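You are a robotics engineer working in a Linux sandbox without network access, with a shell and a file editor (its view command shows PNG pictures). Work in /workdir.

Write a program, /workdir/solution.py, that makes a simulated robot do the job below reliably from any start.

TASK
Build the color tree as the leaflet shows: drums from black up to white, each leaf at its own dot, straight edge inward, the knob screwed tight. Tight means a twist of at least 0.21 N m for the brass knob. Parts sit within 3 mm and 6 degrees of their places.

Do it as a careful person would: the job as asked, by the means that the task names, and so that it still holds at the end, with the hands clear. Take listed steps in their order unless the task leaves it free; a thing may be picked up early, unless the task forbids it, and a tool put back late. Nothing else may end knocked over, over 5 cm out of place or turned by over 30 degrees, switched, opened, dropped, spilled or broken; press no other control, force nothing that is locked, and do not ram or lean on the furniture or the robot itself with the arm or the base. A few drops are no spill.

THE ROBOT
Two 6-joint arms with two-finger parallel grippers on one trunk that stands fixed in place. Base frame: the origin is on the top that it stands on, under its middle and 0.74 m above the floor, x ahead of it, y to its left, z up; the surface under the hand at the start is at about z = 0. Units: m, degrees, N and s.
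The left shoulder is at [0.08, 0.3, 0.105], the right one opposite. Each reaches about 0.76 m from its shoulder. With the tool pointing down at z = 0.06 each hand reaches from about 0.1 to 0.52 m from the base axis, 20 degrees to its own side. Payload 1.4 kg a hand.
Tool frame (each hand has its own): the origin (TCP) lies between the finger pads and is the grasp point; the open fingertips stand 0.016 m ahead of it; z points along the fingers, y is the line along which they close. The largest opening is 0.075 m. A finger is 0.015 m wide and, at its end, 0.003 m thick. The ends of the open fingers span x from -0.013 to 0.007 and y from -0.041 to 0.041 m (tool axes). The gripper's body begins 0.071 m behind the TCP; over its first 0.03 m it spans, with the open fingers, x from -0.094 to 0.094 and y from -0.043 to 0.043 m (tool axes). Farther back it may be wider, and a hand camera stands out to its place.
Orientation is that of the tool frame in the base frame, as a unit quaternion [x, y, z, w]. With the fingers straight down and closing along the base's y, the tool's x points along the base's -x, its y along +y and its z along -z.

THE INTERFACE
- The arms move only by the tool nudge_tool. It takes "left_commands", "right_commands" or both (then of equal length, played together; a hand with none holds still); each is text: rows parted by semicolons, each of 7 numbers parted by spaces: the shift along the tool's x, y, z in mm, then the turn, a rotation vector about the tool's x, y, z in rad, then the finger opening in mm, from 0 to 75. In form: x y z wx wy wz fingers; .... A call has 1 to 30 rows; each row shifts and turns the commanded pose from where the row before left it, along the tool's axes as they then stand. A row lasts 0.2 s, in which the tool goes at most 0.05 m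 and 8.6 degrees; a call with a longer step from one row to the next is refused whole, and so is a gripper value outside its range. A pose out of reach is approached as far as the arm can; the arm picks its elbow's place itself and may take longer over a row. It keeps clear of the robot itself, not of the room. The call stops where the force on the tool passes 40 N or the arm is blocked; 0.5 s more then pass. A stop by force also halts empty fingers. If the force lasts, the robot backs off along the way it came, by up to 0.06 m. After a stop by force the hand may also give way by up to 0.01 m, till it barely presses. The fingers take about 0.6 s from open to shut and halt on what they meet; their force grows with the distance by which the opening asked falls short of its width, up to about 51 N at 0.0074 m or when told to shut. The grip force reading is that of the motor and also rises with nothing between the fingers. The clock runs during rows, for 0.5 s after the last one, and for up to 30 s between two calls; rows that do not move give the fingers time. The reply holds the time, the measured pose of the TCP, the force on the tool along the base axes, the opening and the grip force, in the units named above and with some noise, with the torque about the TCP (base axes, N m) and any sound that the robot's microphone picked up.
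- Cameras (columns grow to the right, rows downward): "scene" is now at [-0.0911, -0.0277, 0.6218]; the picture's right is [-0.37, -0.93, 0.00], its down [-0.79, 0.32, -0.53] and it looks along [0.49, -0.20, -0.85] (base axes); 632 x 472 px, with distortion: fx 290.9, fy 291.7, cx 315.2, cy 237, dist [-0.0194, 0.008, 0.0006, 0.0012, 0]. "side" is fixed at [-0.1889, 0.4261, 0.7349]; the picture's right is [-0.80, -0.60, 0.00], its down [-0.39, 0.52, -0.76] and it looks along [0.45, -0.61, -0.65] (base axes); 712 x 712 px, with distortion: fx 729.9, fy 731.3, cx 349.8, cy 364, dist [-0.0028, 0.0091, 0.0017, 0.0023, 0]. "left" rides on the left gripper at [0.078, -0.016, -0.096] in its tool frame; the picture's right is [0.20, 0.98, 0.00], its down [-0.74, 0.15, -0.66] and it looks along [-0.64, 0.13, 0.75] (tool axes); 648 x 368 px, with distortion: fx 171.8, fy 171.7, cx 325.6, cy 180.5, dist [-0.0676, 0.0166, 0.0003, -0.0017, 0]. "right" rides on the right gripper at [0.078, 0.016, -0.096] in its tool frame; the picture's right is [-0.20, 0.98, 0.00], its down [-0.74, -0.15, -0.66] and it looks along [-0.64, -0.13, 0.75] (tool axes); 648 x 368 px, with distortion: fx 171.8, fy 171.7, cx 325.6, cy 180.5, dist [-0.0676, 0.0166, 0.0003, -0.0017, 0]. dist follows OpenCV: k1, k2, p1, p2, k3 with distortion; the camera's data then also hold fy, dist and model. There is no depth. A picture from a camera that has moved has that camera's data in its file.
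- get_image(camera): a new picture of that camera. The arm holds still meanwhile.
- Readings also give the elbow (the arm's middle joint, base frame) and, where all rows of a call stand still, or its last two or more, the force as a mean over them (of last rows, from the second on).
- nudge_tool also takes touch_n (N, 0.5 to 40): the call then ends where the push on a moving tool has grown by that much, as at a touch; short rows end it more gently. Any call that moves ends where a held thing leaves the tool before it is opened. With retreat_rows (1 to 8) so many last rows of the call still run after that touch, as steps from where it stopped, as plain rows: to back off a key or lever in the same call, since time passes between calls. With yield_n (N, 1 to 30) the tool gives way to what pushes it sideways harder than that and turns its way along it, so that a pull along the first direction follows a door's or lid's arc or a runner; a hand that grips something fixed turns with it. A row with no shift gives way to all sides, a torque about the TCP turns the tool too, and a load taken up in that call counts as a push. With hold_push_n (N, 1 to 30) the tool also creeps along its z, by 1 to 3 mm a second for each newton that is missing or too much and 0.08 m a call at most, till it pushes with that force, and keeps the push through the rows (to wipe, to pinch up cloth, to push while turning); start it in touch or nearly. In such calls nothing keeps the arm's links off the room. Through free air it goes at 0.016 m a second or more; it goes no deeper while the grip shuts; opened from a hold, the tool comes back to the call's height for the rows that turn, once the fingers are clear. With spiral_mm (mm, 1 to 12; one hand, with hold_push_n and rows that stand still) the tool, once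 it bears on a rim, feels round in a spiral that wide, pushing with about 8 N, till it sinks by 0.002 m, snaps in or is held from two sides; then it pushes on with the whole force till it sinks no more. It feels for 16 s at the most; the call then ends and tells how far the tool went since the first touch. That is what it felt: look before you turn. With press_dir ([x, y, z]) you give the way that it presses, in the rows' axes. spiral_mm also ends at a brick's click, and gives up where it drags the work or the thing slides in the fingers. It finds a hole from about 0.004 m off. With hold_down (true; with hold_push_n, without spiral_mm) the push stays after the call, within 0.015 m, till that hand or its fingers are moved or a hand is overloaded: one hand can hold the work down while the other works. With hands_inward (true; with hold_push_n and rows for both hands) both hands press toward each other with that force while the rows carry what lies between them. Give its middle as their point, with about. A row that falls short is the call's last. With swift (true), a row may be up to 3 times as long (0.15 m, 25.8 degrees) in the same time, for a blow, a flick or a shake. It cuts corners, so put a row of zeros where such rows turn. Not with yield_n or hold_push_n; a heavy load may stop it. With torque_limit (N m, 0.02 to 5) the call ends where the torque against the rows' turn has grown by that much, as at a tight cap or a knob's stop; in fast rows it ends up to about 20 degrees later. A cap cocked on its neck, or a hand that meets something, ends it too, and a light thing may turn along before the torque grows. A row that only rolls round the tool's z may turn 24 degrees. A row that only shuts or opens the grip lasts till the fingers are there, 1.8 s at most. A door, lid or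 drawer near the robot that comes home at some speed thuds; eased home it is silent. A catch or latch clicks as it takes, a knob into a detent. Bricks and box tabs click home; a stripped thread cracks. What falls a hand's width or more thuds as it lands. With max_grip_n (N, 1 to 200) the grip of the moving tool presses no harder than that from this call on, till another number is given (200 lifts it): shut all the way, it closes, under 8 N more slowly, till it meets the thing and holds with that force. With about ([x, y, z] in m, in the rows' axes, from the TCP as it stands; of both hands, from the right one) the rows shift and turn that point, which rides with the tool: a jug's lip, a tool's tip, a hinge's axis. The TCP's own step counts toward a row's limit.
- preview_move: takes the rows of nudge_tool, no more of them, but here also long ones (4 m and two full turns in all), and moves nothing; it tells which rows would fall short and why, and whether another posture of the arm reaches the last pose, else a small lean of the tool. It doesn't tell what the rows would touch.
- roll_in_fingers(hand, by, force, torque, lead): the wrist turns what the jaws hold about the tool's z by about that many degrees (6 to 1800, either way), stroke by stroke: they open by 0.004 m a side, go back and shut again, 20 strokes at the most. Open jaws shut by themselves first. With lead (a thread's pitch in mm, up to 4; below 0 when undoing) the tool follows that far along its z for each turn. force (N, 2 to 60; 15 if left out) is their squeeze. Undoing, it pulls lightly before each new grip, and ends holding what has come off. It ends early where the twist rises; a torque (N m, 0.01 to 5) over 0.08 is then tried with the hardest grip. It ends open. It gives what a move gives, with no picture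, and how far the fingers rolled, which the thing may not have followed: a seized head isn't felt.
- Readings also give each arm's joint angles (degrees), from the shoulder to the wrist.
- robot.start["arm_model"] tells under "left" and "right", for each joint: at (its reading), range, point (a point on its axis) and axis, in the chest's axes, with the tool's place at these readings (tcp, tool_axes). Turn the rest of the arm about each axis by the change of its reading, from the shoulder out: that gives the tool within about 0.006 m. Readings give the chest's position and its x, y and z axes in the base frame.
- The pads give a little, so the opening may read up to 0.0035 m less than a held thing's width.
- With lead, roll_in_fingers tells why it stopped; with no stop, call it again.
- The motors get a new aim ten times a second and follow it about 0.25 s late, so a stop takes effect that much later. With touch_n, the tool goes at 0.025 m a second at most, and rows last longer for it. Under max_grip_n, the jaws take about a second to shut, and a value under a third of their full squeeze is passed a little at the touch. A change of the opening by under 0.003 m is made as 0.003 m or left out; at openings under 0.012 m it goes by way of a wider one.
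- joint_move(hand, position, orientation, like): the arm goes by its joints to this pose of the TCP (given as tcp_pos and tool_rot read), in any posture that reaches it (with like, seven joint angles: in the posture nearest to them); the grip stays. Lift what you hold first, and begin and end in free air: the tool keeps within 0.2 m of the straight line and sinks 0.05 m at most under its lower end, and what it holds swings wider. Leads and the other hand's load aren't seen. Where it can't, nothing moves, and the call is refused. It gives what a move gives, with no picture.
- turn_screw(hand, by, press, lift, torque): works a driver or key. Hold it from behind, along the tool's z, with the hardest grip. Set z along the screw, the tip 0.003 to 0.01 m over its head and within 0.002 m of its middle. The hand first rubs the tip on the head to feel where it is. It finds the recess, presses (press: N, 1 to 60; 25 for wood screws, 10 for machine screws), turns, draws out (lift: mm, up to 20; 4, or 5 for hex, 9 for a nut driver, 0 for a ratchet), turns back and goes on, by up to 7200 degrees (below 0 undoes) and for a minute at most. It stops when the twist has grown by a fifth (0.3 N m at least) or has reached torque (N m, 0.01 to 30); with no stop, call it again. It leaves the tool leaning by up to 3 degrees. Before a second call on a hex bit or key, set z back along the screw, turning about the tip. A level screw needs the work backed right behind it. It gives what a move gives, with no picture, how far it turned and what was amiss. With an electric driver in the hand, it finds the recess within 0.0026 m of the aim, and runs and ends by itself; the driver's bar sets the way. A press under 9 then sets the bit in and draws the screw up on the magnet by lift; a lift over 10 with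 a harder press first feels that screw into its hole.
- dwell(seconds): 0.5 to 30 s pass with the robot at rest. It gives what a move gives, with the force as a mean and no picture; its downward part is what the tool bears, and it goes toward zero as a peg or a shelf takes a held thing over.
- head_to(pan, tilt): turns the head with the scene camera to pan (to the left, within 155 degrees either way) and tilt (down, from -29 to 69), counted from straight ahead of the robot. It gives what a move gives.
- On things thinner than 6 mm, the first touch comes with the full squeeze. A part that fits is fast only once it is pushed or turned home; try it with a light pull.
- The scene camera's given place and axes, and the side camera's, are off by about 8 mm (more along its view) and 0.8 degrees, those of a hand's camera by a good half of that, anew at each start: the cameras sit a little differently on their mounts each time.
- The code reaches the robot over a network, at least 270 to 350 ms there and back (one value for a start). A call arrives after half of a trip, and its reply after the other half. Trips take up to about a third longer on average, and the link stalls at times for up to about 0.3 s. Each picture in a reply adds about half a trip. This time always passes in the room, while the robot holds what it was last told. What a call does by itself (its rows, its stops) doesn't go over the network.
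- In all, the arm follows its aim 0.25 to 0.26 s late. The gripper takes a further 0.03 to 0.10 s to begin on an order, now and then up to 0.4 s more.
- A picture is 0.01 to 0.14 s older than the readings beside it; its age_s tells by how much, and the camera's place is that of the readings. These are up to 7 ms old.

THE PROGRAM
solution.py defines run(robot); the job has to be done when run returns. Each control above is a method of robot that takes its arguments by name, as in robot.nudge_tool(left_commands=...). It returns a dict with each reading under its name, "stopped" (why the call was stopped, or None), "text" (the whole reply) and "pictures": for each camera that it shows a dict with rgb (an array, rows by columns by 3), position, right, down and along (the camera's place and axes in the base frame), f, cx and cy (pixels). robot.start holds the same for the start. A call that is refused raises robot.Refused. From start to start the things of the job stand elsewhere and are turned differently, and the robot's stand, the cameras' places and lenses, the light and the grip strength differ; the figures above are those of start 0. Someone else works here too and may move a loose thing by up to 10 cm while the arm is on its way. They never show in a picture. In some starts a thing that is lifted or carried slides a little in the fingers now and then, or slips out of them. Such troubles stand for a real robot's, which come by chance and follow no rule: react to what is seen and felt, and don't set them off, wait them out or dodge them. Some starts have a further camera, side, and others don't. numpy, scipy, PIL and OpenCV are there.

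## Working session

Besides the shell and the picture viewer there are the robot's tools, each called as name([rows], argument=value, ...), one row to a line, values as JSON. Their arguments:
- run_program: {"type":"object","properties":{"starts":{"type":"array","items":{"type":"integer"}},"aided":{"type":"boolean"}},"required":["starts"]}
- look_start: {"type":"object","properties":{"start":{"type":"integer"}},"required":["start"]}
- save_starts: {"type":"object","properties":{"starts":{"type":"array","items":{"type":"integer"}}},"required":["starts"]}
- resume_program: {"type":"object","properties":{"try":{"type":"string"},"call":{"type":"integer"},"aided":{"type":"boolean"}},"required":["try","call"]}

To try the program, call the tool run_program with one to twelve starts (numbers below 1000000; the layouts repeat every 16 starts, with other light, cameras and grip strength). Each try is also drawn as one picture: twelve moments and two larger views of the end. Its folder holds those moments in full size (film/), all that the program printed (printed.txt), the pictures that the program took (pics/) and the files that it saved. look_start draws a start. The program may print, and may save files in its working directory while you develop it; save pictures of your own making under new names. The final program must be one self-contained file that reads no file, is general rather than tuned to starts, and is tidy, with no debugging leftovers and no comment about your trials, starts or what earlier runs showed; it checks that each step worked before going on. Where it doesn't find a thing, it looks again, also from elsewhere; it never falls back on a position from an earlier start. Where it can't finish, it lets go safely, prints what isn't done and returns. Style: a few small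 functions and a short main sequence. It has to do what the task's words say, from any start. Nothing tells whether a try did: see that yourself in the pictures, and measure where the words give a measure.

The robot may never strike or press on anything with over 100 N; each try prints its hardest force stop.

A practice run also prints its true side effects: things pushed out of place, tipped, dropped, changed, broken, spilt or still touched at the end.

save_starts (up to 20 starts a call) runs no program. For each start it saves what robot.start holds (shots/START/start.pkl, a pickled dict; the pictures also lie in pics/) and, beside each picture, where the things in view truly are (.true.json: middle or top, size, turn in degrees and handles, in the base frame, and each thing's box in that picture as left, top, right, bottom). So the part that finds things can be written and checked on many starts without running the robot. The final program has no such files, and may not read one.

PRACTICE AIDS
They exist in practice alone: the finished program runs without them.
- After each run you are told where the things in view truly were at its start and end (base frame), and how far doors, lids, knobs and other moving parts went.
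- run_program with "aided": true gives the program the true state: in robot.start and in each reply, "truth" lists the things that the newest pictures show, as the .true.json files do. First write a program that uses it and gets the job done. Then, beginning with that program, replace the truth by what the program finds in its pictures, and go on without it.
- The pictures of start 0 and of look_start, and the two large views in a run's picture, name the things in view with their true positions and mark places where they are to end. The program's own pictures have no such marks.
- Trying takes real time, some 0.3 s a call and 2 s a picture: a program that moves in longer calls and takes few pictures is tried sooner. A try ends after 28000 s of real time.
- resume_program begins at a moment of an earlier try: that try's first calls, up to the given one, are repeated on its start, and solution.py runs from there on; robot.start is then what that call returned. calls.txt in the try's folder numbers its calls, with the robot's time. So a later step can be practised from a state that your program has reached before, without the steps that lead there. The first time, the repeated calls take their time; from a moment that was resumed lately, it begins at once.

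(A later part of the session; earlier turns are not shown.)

```bash
cd /workdir && cat src/a_geom.py src/b_arm.py src/c_view.py
```

```text
"""Builds the colour tree: drums, leaves, top disc and brass knob."""
import cv2
import numpy as np
from scipy.spatial.transform import Rotation

# ---------------------------------------------------------------- geometry

X, Y, Z = np.eye(3)
SLABS = np.array([X, Y, Z, (X + Y) / 2 ** .5, (X - Y) / 2 ** .5])


def pose(place=(0, 0, 0), turn=np.eye(3)):
    out = np.zeros(np.broadcast_shapes(np.shape(place)[:-1], turn.shape[:-2]) + (4, 4))
    out[..., :3, :3], out[..., :3, 3], out[..., 3, 3] = turn, place, 1
    return out


def turn(axis, degrees):
    angle = np.radians(degrees)[..., None, None]
    cross = np.array([[0, -axis[2], axis[1]], [axis[2], 0, -axis[0]], [-axis[1], axis[0], 0]])
    return np.eye(3) + np.sin(angle) * cross + (1 - np.cos(angle)) * (cross @ cross)


def flat(x, y, yaw=0.0, z=0.0):
    return pose(np.stack(np.broadcast_arrays(x, y, z), -1), turn(Z, yaw))


def motion(v):
    """The pose for a shift v[:3] and a rotation vector v[3:]."""
    return pose(v[..., :3], Rotation.from_rotvec(v[..., 3:]).as_matrix())


def vector(t):
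    return np.concatenate([t[..., :3, 3], Rotation.from_matrix(t[..., :3, :3]).as_rotvec()], -1)


def inv(t):
    return np.linalg.inv(t)


def apply(t, points):
    shift = t[..., :3, 3] if np.ndim(points) == 1 else t[..., None, :3, 3]
    return np.asarray(points) @ np.swapaxes(t[..., :3, :3], -1, -2) + shift


def place(t):
    return t[..., :3, 3]


def bearing(v):
    return np.degrees(np.arctan2(v[..., 1], v[..., 0]))


def yaw(t):
    return bearing(t[..., :3, 0])


def tilt(t):
    return np.degrees(np.arccos(np.clip(t[..., 2, 2], -1, 1)))


def wrap(degrees):
    return (degrees + 180) % 360 - 180


def length(v):
    return np.linalg.norm(v, axis=-1)


def unit(v):
    return v / (length(v)[..., None] + 1e-12)


def grid(*ranges):
    """All combinations of the ranges' values, one array for each range."""
    return [values.ravel() for values in np.meshgrid(*ranges, indexing="ij")]


def spread(mm, degrees):
    """A pose covariance from standard deviations along and about the three axes."""
    return np.diag(np.r_[np.ones(3) * mm / 1000, np.radians(np.ones(3) * degrees)] ** 2) + 1e-14 * np.eye(6)


def block(low, high, frame=np.eye(4)):
    """A solid: the inverse of its middle's pose, and its half widths along the slab directions."""
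    low, high = np.array(low, float), np.array(high, float)
    return inv(frame @ pose((low + high) / 2)), np.abs(SLABS) @ np.abs(high - low) / 2


def post(radius, low, high, frame=np.eye(4)):
    return inv(frame @ pose(Z * (low + high) / 2)), np.where(SLABS[:, 2], (high - low) / 2, radius)


def distance(points, solids):
    """How far each point lies outside the nearest solid."""
    nearest = np.full(points.shape[:-1], 1.0)
    for back, half in solids:
        outside = np.abs(apply(back, points) @ SLABS.T) - half
        level, upright = outside[..., [0, 1, 3, 4]].max(-1), outside[..., 2]
        gap = np.where((level > 0) & (upright > 0), np.hypot(level, upright), np.maximum(level, upright))
        nearest = np.minimum(nearest, gap)
    return nearest


def shadowed(eye, points, solids, centres, radii):
    """Which points are hidden from the eye by one of the solids or balls."""
    rays = points - eye
    share = np.clip(rays @ (centres - eye).T / (rays ** 2).sum(1)[:, None], 0, 1)
    hidden = (length(eye + share[..., None] * rays[:, None] - centres) < radii).any(1)
    for back, half in solids:
        start = apply(back, points) @ SLABS.T
        ray = apply(back, eye) @ SLABS.T - start + 1e-12
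        a, b = (-half - start) / ray, (half - start) / ray
        enter, leave = np.minimum(a, b).max(1), np.maximum(a, b).min(1)
        hidden |= (enter < 1) & (leave > np.maximum(enter, .01))
    return hidden


# ---------------------------------------------------------------- the arms' kinematics and bodies

SIDE = {"left": 1, "right": -1}
OTHER = {"left": "right", "right": "left"}
LIMITS = np.array([[-148, 173], [-88, 118], [2, 175], [-88, 88], [8, 172], [-118, 118]], float)
UPPER_ARM, FOREARM, WRIST, TCP = .264, np.array([.245, .06]), .0739, np.array([.044, 0, .1664])
LINK_BALLS = {0: [(0, 0, -60, 55), (15, 0, 0, 60)],
              1: [(0, 0, 55, 46), (0, 0, 110, 46), (0, 0, 160, 48), (0, 0, 210, 56)],
              2: [(0, 0, 0, 60), (-45, 0, 40, 56)] + [(-60, 0, z, 38) for z in (100, 150, 200)],
              3: [(0, 0, 0, 46), (0, 0, 40, 46)],
              4: [(0, 0, 0, 46), (0, 0, 40, 40)]}
HAND_BALLS = [(x, y, -88, 29) for x in (-18, -66) for y in (-22, 22)] + [(25, 0, -112, 20), (55, 0, -110, 18)]
FINGER_BALLS = [(3, 2, 12, 4), (-5, 2, 12, 4), (1, 3, 1, 6), (-13, 2, 1, 6), (-2, 6, -16, 10), (-22, 4, -16, 10),
                (-9, 11, -42, 18), (-42, 8, -46, 17)]
NO_BALLS = np.zeros((0, 4))
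HEAD_POLE = [post(.055, 0, .11), post(.03, 0, .7, pose(.08 * Z, turn(Y, -14)))]


def arm_base(side):
    return np.array([.06, .3 * SIDE[side], .105])


def tool(spot, heading, lean):
    """A tool pose with level jaws whose fingers lean from straight down toward the heading."""
    return pose(spot, turn(Z, heading) @ turn(Y, 180 - lean))


def links(side, q):
    """The frames of the six joints, each after its turn, and of the tool."""
    s, q = SIDE[side], np.moveaxis(q, -1, 0)
    steps = [pose(arm_base(side), turn(Z, -s * q[0])), pose(.02 * X, turn(Y, q[1])),
             pose(UPPER_ARM * Z, turn(Y, q[2])), pose((-FOREARM[1], 0, FOREARM[0]), turn(Y, q[3])),
             pose(WRIST * Z, turn(X, s * (90 - q[4]))), pose(turn=turn(Z, -s * q[5])), pose(TCP)]
    frames = [steps[0]]
    for step in steps[1:]:
        frames.append(frames[-1] @ step)
    return frames


def joints(side, t):
    """The joint angles for tool poses; out of reach, the elbow's angle falls below its range."""
    s, x, z = SIDE[side], t[..., :3, 0], t[..., :3, 2]
    wrist = apply(t, -TCP) - arm_base(side)
    out = unit(wrist * [1, 1, 0])
    pitch = np.arctan2((z * out).sum(-1), z[..., 2]) % (2 * np.pi)
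    ahead = (wrist * out).sum(-1) - .02 - WRIST * np.sin(pitch)
    above = wrist[..., 2] - WRIST * np.cos(pitch)
    fore = length(FOREARM)
    cosine = (ahead ** 2 + above ** 2 - UPPER_ARM ** 2 - fore ** 2) / (2 * UPPER_ARM * fore)
    bend = np.arccos(np.clip(cosine, -1, 1))
    shoulder = np.arctan2(ahead, above) - np.arctan2(fore * np.sin(bend), UPPER_ARM + fore * np.cos(bend))
    elbow = bend + np.arctan2(FOREARM[1], FOREARM[0])
    hinge = out * np.cos(pitch)[..., None] - Z * np.sin(pitch)[..., None]
    roll = np.arctan2((x * np.cross(z, hinge)).sum(-1), (x * hinge).sum(-1))
    swing = np.arcsin(np.clip((z * np.cross(Z, out)).sum(-1), -1, 1))
    return np.degrees(np.stack([-s * np.radians(bearing(out)), shoulder, np.where(cosine < .97, elbow, .97 - cosine),
                                pitch - shoulder - elbow, np.pi / 2 + s * swing, -s * roll], -1))


def slack(q):
    """Degrees left to the nearest joint limit."""
    return np.minimum(q - LIMITS[:, 0], LIMITS[:, 1] - q).min(-1)


def weight_torques(side, q):
    """Roughly the torque (N m) of the arm's weight on each joint, in the sense of its angle."""
    frames = links(side, q)
    spots = [place(frame) for frame in frames]
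    masses = [(1, .8, (spots[1] + spots[2]) / 2), (2, 1, (spots[2] + spots[3]) / 2), (3, .4, spots[4]),
              (5, .9, apply(frames[5], .05 * Z))]
    torques = np.zeros(np.shape(q))
    for joint, axis in ((1, Y), (2, Y), (3, Y), (4, -SIDE[side] * X)):
        lever = sum(mass * (spot - spots[joint]) for link, mass, spot in masses if link >= joint)
        torques[..., joint] = (np.cross(lever, -9.8 * Z) * (frames[joint][..., :3, :3] @ axis)).sum(-1)
    return torques


def body(side, q, opening, load=NO_BALLS):
    """The arm as balls (x, y, z, radius); load holds further balls in the tool frame."""
    fingers = [(x, sign * (y + opening / 2), z, r) for x, y, z, r in FINGER_BALLS for sign in (1, -1)]
    hand = np.array(HAND_BALLS + [(78, -16 * SIDE[side], -96, 19)] + fingers) / 1000
    groups = {link: np.array(balls) / 1000 for link, balls in LINK_BALLS.items()} | {6: np.vstack([hand, load])}
    frames = links(side, q)
    centres = np.concatenate([apply(frames[link], balls[:, :3]) for link, balls in groups.items()], -2)
    return centres, np.concatenate([balls[:, 3] for balls in groups.values()])


# ---------------------------------------------------------------- fitting outlines to pictures

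def tone(rgb):
    """Brightness and two colour axes on a log scale, so that steps hardly depend on the light."""
    return np.log(np.asarray(rgb, np.float32) + 20) @ np.float32([[.33, 1, .5], [.33, -1, .5], [.33, 0, -1]])


def chroma(rgb):
    return (tone(rgb) * [0, 1, 1]).round(2)


def edge(points, along, outward, step=(0, 0, 0), weight=1.0):
    """Outline samples: place, tangent, outward direction, expected step in tone inward, weight."""
    out = np.zeros((len(points), 13))
    out[:, :3], out[:, 3:6], out[:, 6:9] = points, unit(np.array(along, float)), outward
    out[:, 9:12], out[:, 12] = unit(np.array(step, float)), weight
    return out


def line(a, b, outward, count, **more):
    share = (np.arange(count)[:, None] + .5) / count
    return edge(a + share * np.subtract(b, a), np.subtract(b, a), outward, **more)


def ring(centre, radius, count, **more):
    angle = (np.arange(count) + .5) * 2 * np.pi / count
    outward = np.stack([np.cos(angle), np.sin(angle), 0 * angle], 1)
    return edge(centre + radius * outward, np.cross(Z, outward), outward, **more)


class Fit:
    """A thing's pose in the camera frame, what the picture alone tells of it, and how well it matched."""

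    def __init__(self, seen, information=None, pull=None, match=0, count=0, score=0):
        self.seen, self.information, self.pull = seen, information, pull
        self.match, self.count, self.score = match, count, score


class View:
    def __init__(self, picture):
        self.rgb = cv2.GaussianBlur(picture["rgb"].astype(np.float32), (0, 0), .6)
        self.focal = np.array([picture["f"], picture.get("fy", picture["f"])])
        self.centre = np.array([picture["cx"], picture["cy"]])
        self.dist = np.array(picture.get("dist", np.zeros(5)), float)
        axes = np.array([picture["right"], picture["down"], picture["along"]], float).T
        self.given = pose(picture["position"], Rotation.from_matrix(axes).as_matrix())
        self.pose = self.given
        self.free = np.zeros(self.rgb.shape[:2], np.float32)
        self.free[2:-2, 2:-2] = 1

    def pixels(self, points):
        """Where points of the camera frame show; those far outside the view land off the picture."""
        xy = points[..., :2] / np.maximum(points[..., 2:], 1e-3)
        x, y = np.moveaxis(np.clip(xy, -4, 4), -1, 0)
        k1, k2, p1, p2, k3 = self.dist
        r = x * x + y * y
        gain = 1 + r * (k1 + r * (k2 + r * k3))
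        u = x * gain + 2 * p1 * x * y + p2 * (r + 2 * x * x)
        v = y * gain + p1 * (r + 2 * y * y) + 2 * p2 * x * y
        return np.stack([u, v], -1) * self.focal + self.centre

    def read(self, image, uv):
        flat_uv = uv.reshape(-1, uv.shape[-2], 2).astype(np.float32)
        values = cv2.remap(image, flat_uv, None, cv2.INTER_LINEAR)
        return values.reshape(uv.shape[:-1] + image.shape[2:])

    def colours(self, points):
        """The colours at points of the base frame, and whether each is in sight."""
        uv = self.pixels(apply(inv(self.pose), points))
        return self.read(self.rgb, uv), self.read(self.free, uv) > .99

    def cover(self, points, margin):
        """Leaves out the part of the picture that a convex body covers (points in the camera frame)."""
        hull = cv2.convexHull(self.pixels(points).round().astype(np.int32))
        cv2.fillConvexPoly(self.free, hull, 0)
        cv2.polylines(self.free, [hull], True, 0, 2 * margin + 1)

    def lay(self, outline, seen):
        """An outline's pixels, outward normals, and the pixels' change with a small motion of the thing."""
        points = outline[:, :3]
        uv = self.pixels(apply(seen, points))
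        slope = np.stack([self.pixels(apply(seen, points + 1e-5 * a)) - uv for a in (X, Y, Z)], 2) / 1e-5
        along = unit(np.einsum("nij,nj->ni", slope, outline[:, 3:6]))
        normal = along[:, ::-1] * [1, -1]
        normal *= np.sign(np.einsum("ni,nij,nj->n", normal, slope, outline[:, 6:9]) + 1e-9)[:, None]
        return uv, normal, np.concatenate([slope, np.cross(points[:, None], slope)], 2)

    def edge_maps(self, outline, uv, normal, reach, blur):
        """For each sample, how much the places around it look like its edge."""
        smooth = cv2.GaussianBlur(tone(self.rgb), (0, 0), blur)
        grid = np.stack(np.meshgrid(*[np.arange(-reach, reach + 1)] * 2), -1).reshape(-1, 2)
        at = uv[:, None] + grid
        gx, gy = (self.read(cv2.Sobel(smooth, -1, *d) * (blur + .6) / 3.2, at) for d in ((1, 0), (0, 1)))
        nx, ny = normal.astype(np.float32).T[:, :, None, None]
        across, along = -(gx * nx + gy * ny), np.linalg.norm(gx * ny - gy * nx, axis=2)
        size = np.linalg.norm(across, axis=2)
        signed = np.einsum("npc,nc->np", across, outline[:, 9:12].astype(np.float32))
        score = np.where(outline[:, 9:12].any(1)[:, None], signed, size) - along
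        return np.maximum(score / (size + along + .1), -.2) * (self.read(self.free, at) > .5)

    def search(self, outline, seen, doubt, keep):
        """The likeliest few poses within the doubt, by a random search that narrows."""
        uv, normal, slope = self.lay(outline, seen)
        root = np.linalg.cholesky(doubt)
        moves = (slope @ root).astype(np.float32)
        wide = np.percentile(np.linalg.norm(moves, axis=2), 90)
        reach = int(np.clip(3 * wide, 3, 45))
        maps = self.edge_maps(outline, uv, normal, reach, np.clip(wide / 8, .6, 1.3))
        rows = np.arange(len(outline))[:, None]
        chance = np.random.default_rng(0)
        tries = chance.normal(size=(int(np.clip(150 * wide ** 2, 1000, 12000)), 6)) * 1.2
        for narrow in (2.5, 1.5, 1, .6, 0):
            shift = np.clip(np.rint(moves @ tries.T.astype(np.float32)), -reach, reach).astype(int) + reach
            score = maps[rows, shift[:, 1] * (2 * reach + 1) + shift[:, 0]].sum(0) - .5 * (tries ** 2).sum(1)
            order = np.argsort(-score)[:400]
            best = []
            while len(order) and len(best) < keep + 8 * narrow:
                best.append(tries[order[0]])
                apart = np.abs(shift[:, :, order] - shift[:, :, order[:1]]).sum(1).mean(0)
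                order = order[apart > 1.5]
            jitter = chance.normal(size=(80, len(best), 6)) * chance.uniform(.3, 2, (80, len(best), 1))
            tries = np.vstack([best, (best + jitter * min(narrow / wide, .5)).reshape(-1, 6)])
        return [seen @ motion(root @ b) for b in best]

    def nearest_edges(self, outline, uv, normal, reach):
        """How far along its normal each sample's edge lies, and how clear that edge is."""
        offsets = np.arange(-reach - 1.5, reach + 1.51, .5)
        at = uv[:, None] + normal[:, None] * offsets[:, None]
        profile = self.read(self.rgb, at)
        size = np.linalg.norm(profile[:, :-2] - profile[:, 2:], axis=2)
        tones = tone(profile)
        step = tones[:, :-4] - tones[:, 4:]
        signed = np.einsum("npc,nc->np", step, outline[:, 9:12])
        clear = np.where(outline[:, 9:12].any(1)[:, None], signed, np.linalg.norm(step, axis=2))
        before, here, after = size[:, :-2], size[:, 1:-1], size[:, 2:]
        clear = np.maximum(clear, 0) * (here > before) * (here >= after) * (self.read(self.free, at)[:, 2:-2] > .5)
        clear = clear ** 2 / (clear ** 2 + .05 ** 2) * (1 + .3 * np.minimum(clear, 1)) / 1.3
        pick = np.arange(len(uv)), (clear * np.exp(-.5 * (offsets[2:-2] / reach) ** 2)).argmax(1)
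        finer = .25 * (before - after)[pick] / np.minimum((before - 2 * here + after)[pick], -1e-6)
        return offsets[2:-2][pick[1]] + np.clip(finer, -.3, .3), clear[pick]

    def refine(self, outline, seen, expected, doubt):
        firm = np.linalg.inv(doubt)
        for reach in (3, 2.5, 2, 1.5, 1.5, 1.5):
            uv, normal, slope = self.lay(outline, seen)
            gap, clear = self.nearest_edges(outline, uv, normal, reach)
            rows = np.einsum("ni,nij->nj", normal, slope)
            off, change = vector(inv(expected) @ seen), np.zeros(6)
            for _ in range(3):
                agree = clear / (1 + ((gap - rows @ change) / (.35 * reach)) ** 2) ** 2
                weight = agree * outline[:, 12] / .5 ** 2
                information = rows.T @ (rows * weight[:, None])
                change = np.linalg.solve(information + firm, rows.T @ (weight * gap) - firm @ off)
            seen = seen @ motion(change)
        count = (self.read(self.free, uv) > .5).sum()
        pull = firm @ (off + change)
        fit = Fit(seen, information, pull, agree.sum() / max(count, 1), count, agree.sum() - .5 * (off + change) @ pull)
        fit.uv, fit.agree = uv, agree  #DBG
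        return fit

    def fit(self, outline, where, doubt, keep=4):
        """Fits the outline of a thing that should be near a pose of the base frame."""
        expected = inv(self.pose) @ where
        if len(outline) < 8 or self.colours(apply(where, outline[:, :3]))[1].sum() < 8:
            return Fit(expected)
        fits = [self.refine(outline, seen, expected, doubt) for seen in self.search(outline, expected, doubt, keep)]
        return max(fits, key=lambda fit: fit.score)
```

```bash
cd /workdir && cat src/d_kit.py src/e_belief.py src/f_world.py
```

```text
# ---------------------------------------------------------------- the shapes of the fingers and the kit

FINGER_BACK = np.array([[6.7, 3.3, 12.5], [6.7, 5, 3.5], [6.7, 7.2, -8.5], [6.7, 13.7, -25.5], [6, 25.2, -50.5]]) / 1000
FINGER_PAD = np.array([[-9.8, .4, 12.5], [-17.8, .4, 3.5], [-25.8, .4, -8.5], [-37.8, .4, -25.5]]) / 1000
FINGER_TIP = np.array([[6.7, .5, 16.5], [6.7, 2.5, 16.5]]) / 1000
FINGER_ROOT = np.array([[6, 27, -70], [6, 0, -70], [-60, 0, -60]]) / 1000
PALM = np.array([[x, y, z] for x in (.012, -.09) for y in (-.06, .06) for z in (-.056, -.085)])

FOOT_RADIUS, FOOT_TOP, ROD_TOP, ROD_RADIUS = .098, .026, .173, .004
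DOT_CIRCLE, DOT_RADIUS = .0806, .0076
CHIP_WIDTH, CHIP_HEIGHT, TAB_HEIGHT, LEAF_HEIGHT, LEAF_HALF = .021, .0234, .015, .132, .002
LEAF_SEAT = np.array([.0235, 0, .010])
WOOD = (200, 165, 115)
HUES = {"yellow": (232, 205, 85), "green": (65, 145, 75), "teal": (60, 155, 150), "blue": (50, 85, 165),
        "purple": (110, 60, 130), "pink": (215, 135, 160), "red": (190, 55, 50), "orange": (220, 135, 65)}
DARKER = (-1, 0, 0)


def finger(points, opening, sign):
    return (points + Y * opening / 2) * [1, sign, 1]


def finger_outline(opening):
    parts = []
    for sign in (1, -1):
        for points, outward, count in ((FINGER_BACK, sign * Y, 4), (FINGER_PAD, -sign * Y, 4), (FINGER_TIP, X + Z, 2)):
            points = finger(points, opening, sign)
            parts += [line(a, b, outward, count, step=DARKER, weight=.3) for a, b in zip(points, points[1:])]
    return np.vstack(parts)


def seat(hue):
    """Where a leaf stands in the foot's frame: the dots follow each other in the order of HUES."""
    return flat(0, 0, 45 * list(HUES).index(hue)) @ pose(LEAF_SEAT)


class Foot:
    balls = np.zeros((0, 4))

    def outline(self, eye):
        parts = []
        for index, hue in enumerate(HUES.values()):
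            out, side, _ = turn(Z, 45 * index).T
            parts.append(ring(out * DOT_CIRCLE + Z * FOOT_TOP, DOT_RADIUS, 14, step=tone(hue) - tone(WOOD)))
            for sign in (1, -1):
                at = Z * FOOT_TOP + sign * side * .003
                parts.append(line(at + out * .028, at + out * .061, sign * side, 4, step=DARKER, weight=.05))
        return np.vstack(parts)

    def solids(self, frame):
        return [post(FOOT_RADIUS, 0, FOOT_TOP, frame), post(ROD_RADIUS, 0, ROD_TOP, frame)]


class Round:
    """A drum, the disc or the knob; its frame lies in the middle of its underside."""

    def __init__(self, radius, height, bevel, hole, colour):
        self.radius, self.height, self.bevel, self.hole, self.colour = radius, height, bevel, hole, colour
        self.balls = np.array([[0, 0, height / 2, radius]])

    def outline(self, eye):
        step = chroma(self.colour)
        rim = ring(np.zeros(3), self.radius - self.bevel, 32, step=step, weight=.3)
        out = rim[:, 6:9].copy()
        ray = eye - rim[:, :3] - Z * self.height / 2
        normal = unit(np.sign(ray[:, 2:]) * (out * ray[:, 2:] - Z * (ray * out).sum(1)[:, None]))
        rim[:, :3] += self.bevel * normal + Z * np.where(normal[:, 2:] > 0, self.height - self.bevel, self.bevel)
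        rim[:, 6:9] = normal
        parts = [rim]
        if eye[2] > self.height:
            crease = ring(Z * (self.height - .3 * self.bevel), self.radius - .3 * self.bevel, 24, weight=.1)
            parts.append(crease[(crease[:, 6:9] @ eye) > self.radius + .3 * length(eye[:2])])
            if self.hole:
                parts.append(ring(Z * self.height, self.hole, 10, step=DARKER, weight=.3))
        grazing = np.degrees(np.arccos(min(self.radius / length(eye[:2]), 1)))
        for sign in (1, -1):
            out = turn(Z, bearing(eye) + sign * grazing) @ X
            parts.append(line(out * self.radius + Z * self.bevel, out * self.radius + Z * (self.height - self.bevel),
                              out, round(self.height / .004), step=step, weight=.3))
        return np.vstack(parts)

    def solids(self, frame):
        return [post(self.radius, 0, self.height, frame)]


class Leaf:
    """Its frame lies at the foot of the straight edge: x points to the stepped edge, z up."""

    def __init__(self, hue, rows):
        self.colour, self.widths = HUES[hue], CHIP_WIDTH * np.array(rows)
        self.levels = TAB_HEIGHT + CHIP_HEIGHT * np.arange(len(rows) + 1)
        corners = [(.0015, 0), (.0405, 0), (.0405, TAB_HEIGHT)]
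        for width, low, high in zip(self.widths, self.levels, self.levels[1:]):
            corners += [(width, low), (width, high)]
        self.corners = np.insert(corners + [(0, LEAF_HEIGHT), (0, TAB_HEIGHT), (.0015, TAB_HEIGHT)], 1, 0, 1)
        self.balls = np.array([(x, 0, z, .007) for width, z in zip([.042, *self.widths], self.levels - .008)
                               for x in np.arange(.006, width, .015)])

    def outline(self, eye):
        parts = []
        for a, b in zip(self.corners, np.roll(self.corners, -1, 0)):
            out, count = np.cross(unit(b - a), Y), round(length(b - a) / .006)
            step = chroma(self.colour) if max(a[2], b[2]) > TAB_HEIGHT else (0, 0, 0)
            for face in (LEAF_HALF * Y, -LEAF_HALF * Y):
                if count and ((eye - a) @ out > 0) != ((eye - face) @ face > 0):
                    parts.append(line(a + face, b + face, out + unit(face), count, step=step, weight=.3))
        return np.vstack(parts)

    def solids(self, frame):
        return [block((0, -LEAF_HALF, 0), (self.widths.max(), LEAF_HALF, LEAF_HEIGHT), frame)]


class Holder:
    """Its frame lies under its middle, turned as its leaves are."""
    half, height = np.array([.04, .095]), .024
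    seats = [pose((-.021, y, .010)) for y in (.069, .023, -.023, -.069)]

    def outline(self, eye):
        parts = []
        for out in (X, Y, -X, -Y):
            side = np.cross(Z, out)
            middle, reach = out * (np.abs(out[:2]) @ self.half), side * (np.abs(side[:2]) @ self.half)
            if (eye - middle) @ out < 0:
                middle = middle + Z * self.height
            parts.append(line(middle - reach, middle + reach, out, round(length(reach) / .005), step=chroma(WOOD),
                              weight=.1))
        return np.vstack(parts)

    def solids(self, frame):
        return [block((*-self.half, 0), (*self.half, self.height), frame)]


DRUMS = ["black", "dark grey", "light grey", "white"]
LEAF_STEPS = [["blue", "teal", "green"], ["purple", "yellow"], ["pink", "red", "orange"]]
KIT = {"foot": Foot(), "left holder": Holder(), "right holder": Holder(),
       "black": Round(.019, .031, .001, .005, (35, 35, 35)), "dark grey": Round(.019, .028, .001, .005, (90, 90, 90)),
       "light grey": Round(.019, .032, .001, .005, (170, 170, 170)),
       "white": Round(.019, .029, .001, .005, (235, 235, 235)),
       "disc": Round(.028, .014, .001, .005, WOOD), "knob": Round(.016, .018, .003, 0, (170, 125, 40))}
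KIT |= {hue: Leaf(hue, rows) for hue, rows in {
    "yellow": (2, 2, 3, 4, 4), "green": (2, 3, 4, 3, 2), "teal": (2, 3, 3, 3, 2), "blue": (3, 4, 3, 2, 2),
    "purple": (3, 4, 4, 3, 2), "pink": (2, 2, 3, 4, 3), "red": (3, 4, 4, 3, 2), "orange": (2, 3, 4, 4, 2)}.items()}


# ---------------------------------------------------------------- what is known, and how well

def shifted(value, change):
    return value @ motion(change) if value.ndim == 2 else value + change


class Belief:
    """Named poses and offsets with one joint covariance: an extended Kalman filter."""

    def __init__(self):
        self.values, self.rows, self.cov = {}, {}, np.zeros((0, 0))

    def put(self, name, value, cov):
        if name not in self.rows:
            self.rows[name] = len(self.cov) + np.arange(len(cov))
            self.cov = np.pad(self.cov, (0, len(cov)))
        self.values[name] = value
        self.loosen(name, cov, keep=0)

    def loosen(self, name, cov, keep=1.0):
        rows = self.rows[name]
        self.cov[rows] *= keep
        self.cov[:, rows] *= keep
        self.cov[np.ix_(rows, rows)] += cov

    def slope(self, function):
        """The pose that a function makes of the values, and its change with each of them."""
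        used = set()
        base = function(lambda name: used.add(name) or self.values[name])
        slope = np.zeros((6, len(self.cov)))
        for name in used:
            varied = self.values | {name: shifted(self.values[name], 1e-6 * np.eye(len(self.rows[name])))}
            slope[:, self.rows[name]] = vector(inv(base) @ function(varied.get)).T / 1e-6
        return base, slope

    def doubt(self, function):
        slope = self.slope(function)[1]
        return slope @ self.cov @ slope.T

    def redefine(self, name, function):
        self.values[name], slope = self.slope(function)
        change = np.eye(len(self.cov))
        change[self.rows[name]] = slope
        self.cov = change @ self.cov @ change.T

    def observe(self, function, fit, noise):
        """Takes in a measurement of the function's pose."""
        before, change = self.values, np.zeros(len(self.cov))
        for _ in range(2):
            expected, slope = self.slope(function)
            share = self.cov @ slope.T @ inv(np.eye(6) + fit.information @ (slope @ self.cov @ slope.T + noise))
            change = share @ (fit.information @ (vector(inv(expected) @ fit.seen) + slope @ change) + fit.pull)
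            self.values = {name: shifted(value, change[self.rows[name]]) for name, value in before.items()}
        self.cov -= share @ fit.information @ slope @ self.cov
        self.cov = (self.cov + self.cov.T) / 2


class Trouble(Exception):
    """A step that did not work."""


class World:
    """The robot, the things found so far, and what each of them is fixed to."""

    def __init__(self, robot):
        self.robot, self.belief, self.parent = robot, Belief(), {}
        self.chance = np.random.default_rng(0)
        self.arms = {side: Arm(self, side) for side in SIDE}
        self.add("head", View(robot.start["pictures"]["scene"]).given, spread(0, 0))
        self.add("scene eye", np.eye(4), spread([5, 5, 9], .6), "head")

    def add(self, name, local, cov, parent=None):
        self.belief.put(name, local, cov)
        self.parent[name] = parent

    def where(self, name, get=None):
        get = get or self.belief.values.get
        if name in self.arms:
            return self.arms[name].tool(get)
        return self.where(self.parent[name], get) @ get(name) if self.parent[name] else get(name)

    def between(self, frame, name):
        """The function that gives a thing's pose in another's frame."""
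        return lambda get=None: (inv(self.where(frame, get)) if frame else np.eye(4)) @ self.where(name, get)

    def fasten(self, name, parent, doubt):
        self.belief.redefine(name, self.between(parent, name))
        self.belief.loosen(name, doubt)
        self.parent[name] = parent

    def solids(self, without=()):
        standing = [name for name in self.parent if name in KIT and name not in without]
        return HEAD_POLE + [solid for name in standing for solid in KIT[name].solids(self.where(name))]

    def look(self, camera):
        reply = self.robot.get_image(camera=camera)
        view = View(reply["pictures"][camera])
        view.camera = camera
        if camera == "scene":
            self.belief.values["head"] = view.given
        else:
            self.arms[camera].arrive(view.given @ inv(self.arms[camera].mount))
            self.arms[camera].mask(view)
        view.pose = self.where(camera + " eye")
        debug_look(self, view, reply)  #DBG
        return view

    def hidden(self, view, points, without=()):
        bodies = [arm.body() for side, arm in self.arms.items() if side != view.camera]
        centres, radii = (np.concatenate(part) for part in zip(*bodies))
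        return shadowed(place(view.pose), points, self.solids(without), centres, radii)

    def outline(self, view, name, where):
        outline = KIT[name].outline(apply(inv(where), place(view.pose)))
        return outline[~self.hidden(view, apply(where, outline[:, :3] + .0005 * Z), [name])]

    def measure(self, view, name, outline, noise, least):
        """Fits an outline where the thing is expected and, if it matches well enough, learns from it."""
        seen = self.between(view.camera + " eye", name)
        view.pose = self.where(view.camera + " eye")
        fit = view.fit(outline, self.where(name), 2 * (self.belief.doubt(seen) + noise))
        fit.good = fit.match > least and fit.count >= 15
        debug_fit(self, view, name, fit, seen())  #DBG
        if fit.good:
            self.belief.observe(seen, fit, noise)
            view.pose = self.where(view.camera + " eye")
        return fit

    def sight(self, view, name, least=.25):
        noise = spread(.3, .1) if name == "foot" else spread(.6, .4)
        return self.measure(view, name, self.outline(view, name, self.where(name)), noise, least)
```

```bash
cd /workdir && cat src/g_motion.py src/h_look.py src/i_rounds.py
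```

```text
# ---------------------------------------------------------------- moving an arm

DRIFT = spread(.7, .17)
FRICTION = np.array([.35, .7, -.7, .7, .45, .35])
SETTLE = np.array([2.2, -2, 1.7, -1.4, 1.15, -.9, .65, -.4, 0])[:, None] * FRICTION
REST = np.array([-20, -40, 85, 70, 90, 0.])


def read_pose(reply, side):
    return pose(reply[side + "_tcp_pos"], Rotation.from_quat(reply[side + "_tool_rot"]).as_matrix())


def blend(a, b, shares):
    """Poses on the straight way from a to b."""
    turned = Rotation.from_rotvec(np.outer(shares, vector(inv(a) @ b)[3:])).as_matrix()
    return pose(place(a) + np.outer(shares, place(b) - place(a)), a[:3, :3] @ turned)


def paces(a, b, step):
    """Shares of the way between two poses, so that no row goes or turns too far."""
    v = vector(inv(a) @ b)
    count = int(max(length(v[:3]) / step, length(v[3:]) / min(.11, step * 6))) + 1
    return np.arange(1, count + 1) / count


class Arm:
    """Angles are those of the motors; poses are true ones, as far as the belief knows the arm's errors."""

    def __init__(self, world, side):
        self.world, self.side, start = world, side, world.robot.start
        self.aim = self.read = read_pose(start, side)
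        self.angles = joints(side, self.read)
        self.mount = inv(self.read) @ View(start["pictures"][side]).given
        self.opening = self.width = start[side + "_gripper_width"]
        world.belief.put(side + " errors", np.r_[np.zeros(7), .1, .05, .4, .5, 0],
                         np.diag(np.r_[[2] * 6, 0, .1, .1, .2, .3, 0]) ** 2)
        world.belief.put(side, np.eye(4), DRIFT)
        world.add(side + " eye", self.mount, spread(4, .45), side)

    @property
    def load(self):
        return next((name for name in KIT if self.world.parent.get(name) == self.side), None)

    @property
    def other(self):
        return self.world.arms[OTHER[self.side]]

    def bent(self, angles, get=None):
        errors = (get or self.world.belief.values.get)(self.side + " errors")
        return angles + errors[..., :6] + errors[..., 6:] * weight_torques(self.side, angles)

    def tool(self, get=None):
        get = get or self.world.belief.values.get
        return links(self.side, self.bent(self.angles, get))[-1] @ get(self.side)

    def solve(self, poses):
        angles = joints(self.side, poses @ inv(self.world.belief.values[self.side]))
        return 2 * angles - self.bent(angles)

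    def body(self, angles=None, opening=None, load=NO_BALLS):
        angles = self.angles if angles is None else angles
        return body(self.side, self.bent(angles), 1000 * (self.width if opening is None else opening), load)

    def mask(self, view):
        back = inv(self.world.belief.values[self.side + " eye"])
        view.cover(apply(back, PALM), 2)
        for sign in (1, -1):
            for part in ([FINGER_TIP, FINGER_BACK[:3], FINGER_PAD[:3]], [FINGER_BACK[2:], FINGER_PAD[2:], FINGER_ROOT]):
                view.cover(apply(back, finger(np.vstack(part), self.width, sign)), 2)

    def arrive(self, read):
        """Takes in a new reading; what was learnt about the last place fades with the way gone."""
        moved = vector(inv(self.read) @ read)
        keep = np.exp(-length(moved[:3]) / .1 - length(moved[3:]) / .5)
        belief = self.world.belief
        belief.values[self.side] = motion(keep * vector(belief.values[self.side]))
        belief.loosen(self.side, (1 - keep ** 2) * DRIFT, keep)
        self.read, self.angles = read, joints(self.side, read)

    def hear(self, reply):
        for side, arm in self.world.arms.items():
            arm.arrive(read_pose(reply, side))
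            arm.width = reply[side + "_gripper_width"]
        self.reply = reply
        debug_reply(self, reply)  #DBG
        if reply["stopped"]:
            self.aim = self.read

    def play(self, path, **options):
        """Runs through motor angles, one set a row; tells whether it got to the end."""
        poses = links(self.side, np.asarray(path))[-1]
        for part in np.split(poses, range(30, len(poses), 30)):
            steps = vector(inv(np.concatenate([[self.aim], part[:-1]])) @ part) * [1000, 1000, 1000, 1, 1, 1]
            rows = ";".join(" ".join(f"{v:.6f}" for v in (*step, min(1000 * self.opening, 75))) for step in steps)
            self.aim = part[-1]
            self.hear(self.world.robot.nudge_tool(**{self.side + "_commands": rows}, **options))
            if self.reply["stopped"]:
                return False
        return True

    def line(self, goal, step=.015):
        target = links(self.side, self.solve(goal))[-1]
        return joints(self.side, blend(self.aim, target, paces(self.aim, target, step)))

    def finish(self, path, settle):
        """A fading wiggle at the end frees the joints from their friction, so the aim's own error shows."""
        done = self.play(np.vstack([path, path[-1] + SETTLE]) if settle else path)
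        if done and settle:
            self.aim = blend(self.aim, self.read, [.7])[0]
        return done

    def go(self, goal, settle=True, step=.015):
        return self.finish(self.line(goal, step), settle)

    def grip(self, opening, force=200):
        self.opening = opening
        self.play([joints(self.side, self.aim)] * 4, max_grip_n=force)

    def clearance(self, angles, opening=None, load=None, without=(), other=None, over_table=999):
        """The least gap of the arm and its load to the things, the table, itself and the other arm."""
        if load is None:
            load = carried(self.load, self.world.belief.values[self.load]) if self.load else NO_BALLS
        centres, radii = self.body(angles, opening, load)
        gaps = np.minimum(distance(centres, self.world.solids([*without, self.load])), .7 - np.abs(centres[..., 1]))
        gaps = np.minimum(gaps, np.where(np.arange(len(radii)) < over_table, centres[..., 2], 1))
        own = ball_gap(centres[..., 13:, :], radii[13:], centres[..., :5, :], radii[:5])
        return np.min([(gaps - radii)[..., 2:].min(-1), own, ball_gap(centres, radii, *self.other.body(other))], 0)

    def ease(self, poses, opening, without=(), load=None):
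        """How comfortable poses are while the other arm rests: 1 is easy, and below 0 they won't do."""
        angles = self.solve(poses)
        score = np.minimum(slack(angles) - 2, 10) / 10
        fine = score > 0
        gaps = self.clearance(angles[fine], opening, load, without, other=REST, over_table=22)
        score[fine] = np.minimum(score[fine], (gaps - .004) / .02)
        return score

    def facing(self, spot):
        return bearing(spot - arm_base(self.side))

    def sweep(self, corners, step=.035):
        """Motor angles along straight stretches in joint space, with a halt at each corner."""
        path = []
        for a, b in zip(corners, corners[1:]):
            poses = links(self.side, np.linspace(a, b, 9))[-1]
            count = int(8 * np.max(np.linalg.norm(vector(inv(poses[:-1]) @ poses[1:]).reshape(8, 2, 3), axis=2)
                                   / [step, .125])) + 1
            path += [*np.linspace(a, b, count + 1)[1:], b]

    def route(self, goal, margin=.025):
        """The shortest clear way among a number that fold the arm more or less at both ends."""
        ends = np.array([joints(self.side, self.aim), goal])
        folded = np.c_[ends[:, :1], np.tile(REST[1:], (2, 1))]
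        share, scatter = self.world.chance.uniform(size=(2, 400, 2, 1))
        vias = ends + share * (folded - ends) + scatter * self.world.chance.normal(0, 12, (400, 2, 6))
        ways = [ends] + [np.vstack([ends[0], via, goal]) for via in vias[slack(vias).min(1) > 2]]
        ways.sort(key=lambda way: length(np.diff(way, axis=0) * [1, 1, 1, .5, .5, .3]).sum())
        opening = max(self.opening, self.width)
        spots, gaps = place(links(self.side, ends)[-1]), self.clearance(ends, opening)
        for way in ways:
            path = self.sweep(way, .02)
            away = length(place(links(self.side, path)[-1])[:, None] - spots)
            if (self.clearance(path, opening) > np.minimum((gaps - .003 + .2 * away).min(1), margin)).all():
                return way
        raise Trouble("no clear way for the %s arm" % self.side)

    def travel(self, goal, settle=True):
        """Goes through free air to a pose or to motor angles."""
        if not self.finish(self.sweep(self.route(self.solve(goal) if goal.ndim == 2 else goal)), settle):
            raise Trouble("the %s arm was stopped" % self.side)

    def rest(self):
        if np.abs(self.angles - REST).max() > 4:
            self.travel(REST, settle=False)


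def carried(name, local):
    balls = KIT[name].balls
    return np.c_[apply(local, balls[:, :3]), balls[:, 3]]


def ball_gap(centres, radii, others, other_radii):
    apart = length(centres[..., :, None, :] - others[..., None, :, :])
    return (apart - radii[:, None] - other_radii).min((-1, -2))


# ---------------------------------------------------------------- looking and calibrating

def viewpoints(arm, spot, near, far, without=()):
    """Easy tool poses whose camera has a clear view of a spot."""
    uniform = arm.world.chance.uniform
    poses = tool(np.zeros(3), arm.facing(spot) + uniform(-60, 60, 800), uniform(10, 50, 800))
    rays = unit(np.c_[uniform(-.5, .5, 800), uniform(-.65, -.3, 800), np.ones(800)]) * uniform(near, far, (800, 1))
    poses = pose(spot - place(poses @ arm.mount @ pose(rays))) @ poses
    poses = poses[arm.ease(poses, arm.opening) > .6]
    poses = poses[arm.clearance(arm.solve(poses)) > .03]
    blocked = shadowed(spot, place(poses @ arm.mount), arm.world.solids(without), np.zeros((0, 3)), np.zeros(0))
    return poses[~blocked]


def fit_fingers(arm, view):
    view.free[2:-2, 2:-2] = 1
    return arm.world.measure(view, arm.side, finger_outline(arm.width), spread(.3, .05), .2).good


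def calibrate(arm):
    """Learns the arm's errors from its fingers and from the foot's dots, seen from several sides."""
    world = arm.world
    poses = viewpoints(arm, place(world.where("foot")) + Z * FOOT_TOP, .2, .3, ["foot"])
    angles, novelty = arm.solve(poses), -length(arm.solve(poses) - arm.angles)
    good = 0
    for count in range(10):
        best = novelty.argmax()
        arm.opening = (.075, .03)[count % 2]
        arm.travel(poses[best])
        view = world.look(arm.side)
        good += world.sight(view, "foot").good
        fit_fingers(arm, view)
        if good == 5:
            return
        apart = length(angles - angles[best])
        novelty = np.minimum(novelty, apart) if count else apart
    raise Trouble("the %s camera does not find the foot's dots" % arm.side)


# ---------------------------------------------------------------- the drums, the disc and the knob

PINCH = np.array([0, 0, .013])


def raised(t, height):
    return pose(np.multiply.outer(height, Z)) @ t


def pinch(name, spot, heading, lean):
    """Tool poses that pinch a round part standing at the spot, the fingertips clear of what it stands on."""
    lowest = .002 + .003 * np.cos(np.radians(lean)) + .007 * np.sin(np.radians(lean))
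    return raised(tool(spot, heading, lean), np.maximum(lowest, KIT[name].height / 2 - .002)) @ pose(-PINCH)


def best_headings(arm, name, spot, leans, heights, without):
    """For each lean, the easiest heading to pinch a part at the spot and at heights above it, and its ease."""
    offsets = np.arange(-100, 101, 10)
    lean, offset = grid(leans, offsets)
    poses = pinch(name, spot, arm.facing(spot) + offset, lean)
    opening = 2 * KIT[name].radius + .02
    ease = np.min([arm.ease(raised(poses, height), opening, without) for height in heights], 0)
    ease = (ease - np.abs(offset) / 400 * (ease > 0) * ease).reshape(len(leans), -1)
    return arm.facing(spot) + offsets[ease.argmax(1)], ease.max(1)


def plan_carry(world, name):
    """The arm, the lean and the two headings with which to take a round part and set it on the rod."""
    leans, liking, plans = np.arange(5, 46, 5), 40 if name in DRUMS[:2] else 20, []
    tip = place(world.where("foot")) + Z * ROD_TOP
    on_foot = [part for part in KIT if world.parent.get(part) == "foot" and part not in HUES] + ["foot"]
    for arm in world.arms.values():
        take, take_ease = best_headings(arm, name, place(world.where(name)), leans, (0, .06), [name])
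        give, give_ease = best_headings(arm, name, tip, leans, (.02, -.025), on_foot)
        ease = np.minimum(take_ease, give_ease)
        score = np.where(ease > 0, ease + 1 - np.abs(leans - liking) / 60, ease)
        plans += zip(score, [arm] * len(leans), leans, take, give)
    score, *plan = max(plans, key=lambda plan: plan[0])
    if score <= 0:
        raise Trouble("no arm can carry the %s part to the rod" % name)
    return plan


def take_round(arm, name, heading, lean):
    world, part = arm.world, KIT[name]
    grip = lambda: pinch(name, place(world.where(name)), heading, lean)
    arm.opening = min(2 * part.radius + .025, .075)
    arm.travel(raised(grip(), .07))
    world.sight(world.look(arm.side), name)
    arm.go(raised(grip(), .025))
    world.sight(world.look(arm.side), name)
    arm.go(grip())
    world.sight(world.look(arm.side), name)
    arm.grip(0)
    say("grip", name, arm.width, mm(inv(grip()) @ arm.tool()))  #DBG
    world.fasten(name, arm.side, spread([1.5, 1.5, .5], 1))
    world.sight(world.look(arm.side), name)
    arm.go(raised(arm.tool(), .06), settle=False)


def over_rod(arm, name, heading, height):
    """The tool pose that holds a round part upright on the rod's axis, its underside at a height."""
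    held = arm.world.belief.values[name]
    upright = pose(apply(arm.world.where("foot"), Z * height)) @ inv(pose(turn=held[:3, :3])) @ pose(-place(held))
    spot = apply(arm.world.where("foot"), Z * height)
    return pose(spot, turn(Z, heading - yaw(upright) + 180)) @ pose(-spot) @ upright


def thread(arm, name, heading, seat_height):
    world = arm.world
    arm.travel(over_rod(arm, name, heading, ROD_TOP + .025))
    for height in (.006, .004):
        view = world.look(arm.side)
        world.sight(view, "foot")
        world.sight(view, name)
        arm.go(over_rod(arm, name, heading, ROD_TOP + height))
    world.look(arm.side)  #DBG
    say("over", name, mm(world.between("foot", name)()))  #DBG
    goal = over_rod(arm, name, heading, ROD_TOP - .01)
    path = arm.line(goal, .003)
    arm.play(np.vstack([path, path[-1] + SETTLE]))
    say("down", name, mm(world.between("foot", name)()))  #DBG
    world.look(arm.side)  #DBG
    lean = 180 - tilt(arm.tool())
    lowest = ROD_TOP - .065 / np.cos(np.radians(lean)) - KIT[name].height / 2
    arm.go(over_rod(arm, name, heading, max(lowest, seat_height + .002)), settle=False, step=.008)
    world.look(arm.side)  #DBG
    arm.grip(2 * KIT[name].radius + .012)
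    world.add(name, pose(Z * seat_height), spread([.5, .5, 1], .5), "foot")
    arm.go(raised(arm.tool(), ROD_TOP + .04 - place(arm.tool())[2]), settle=False)
    world.sight(world.look(arm.side), name)
```

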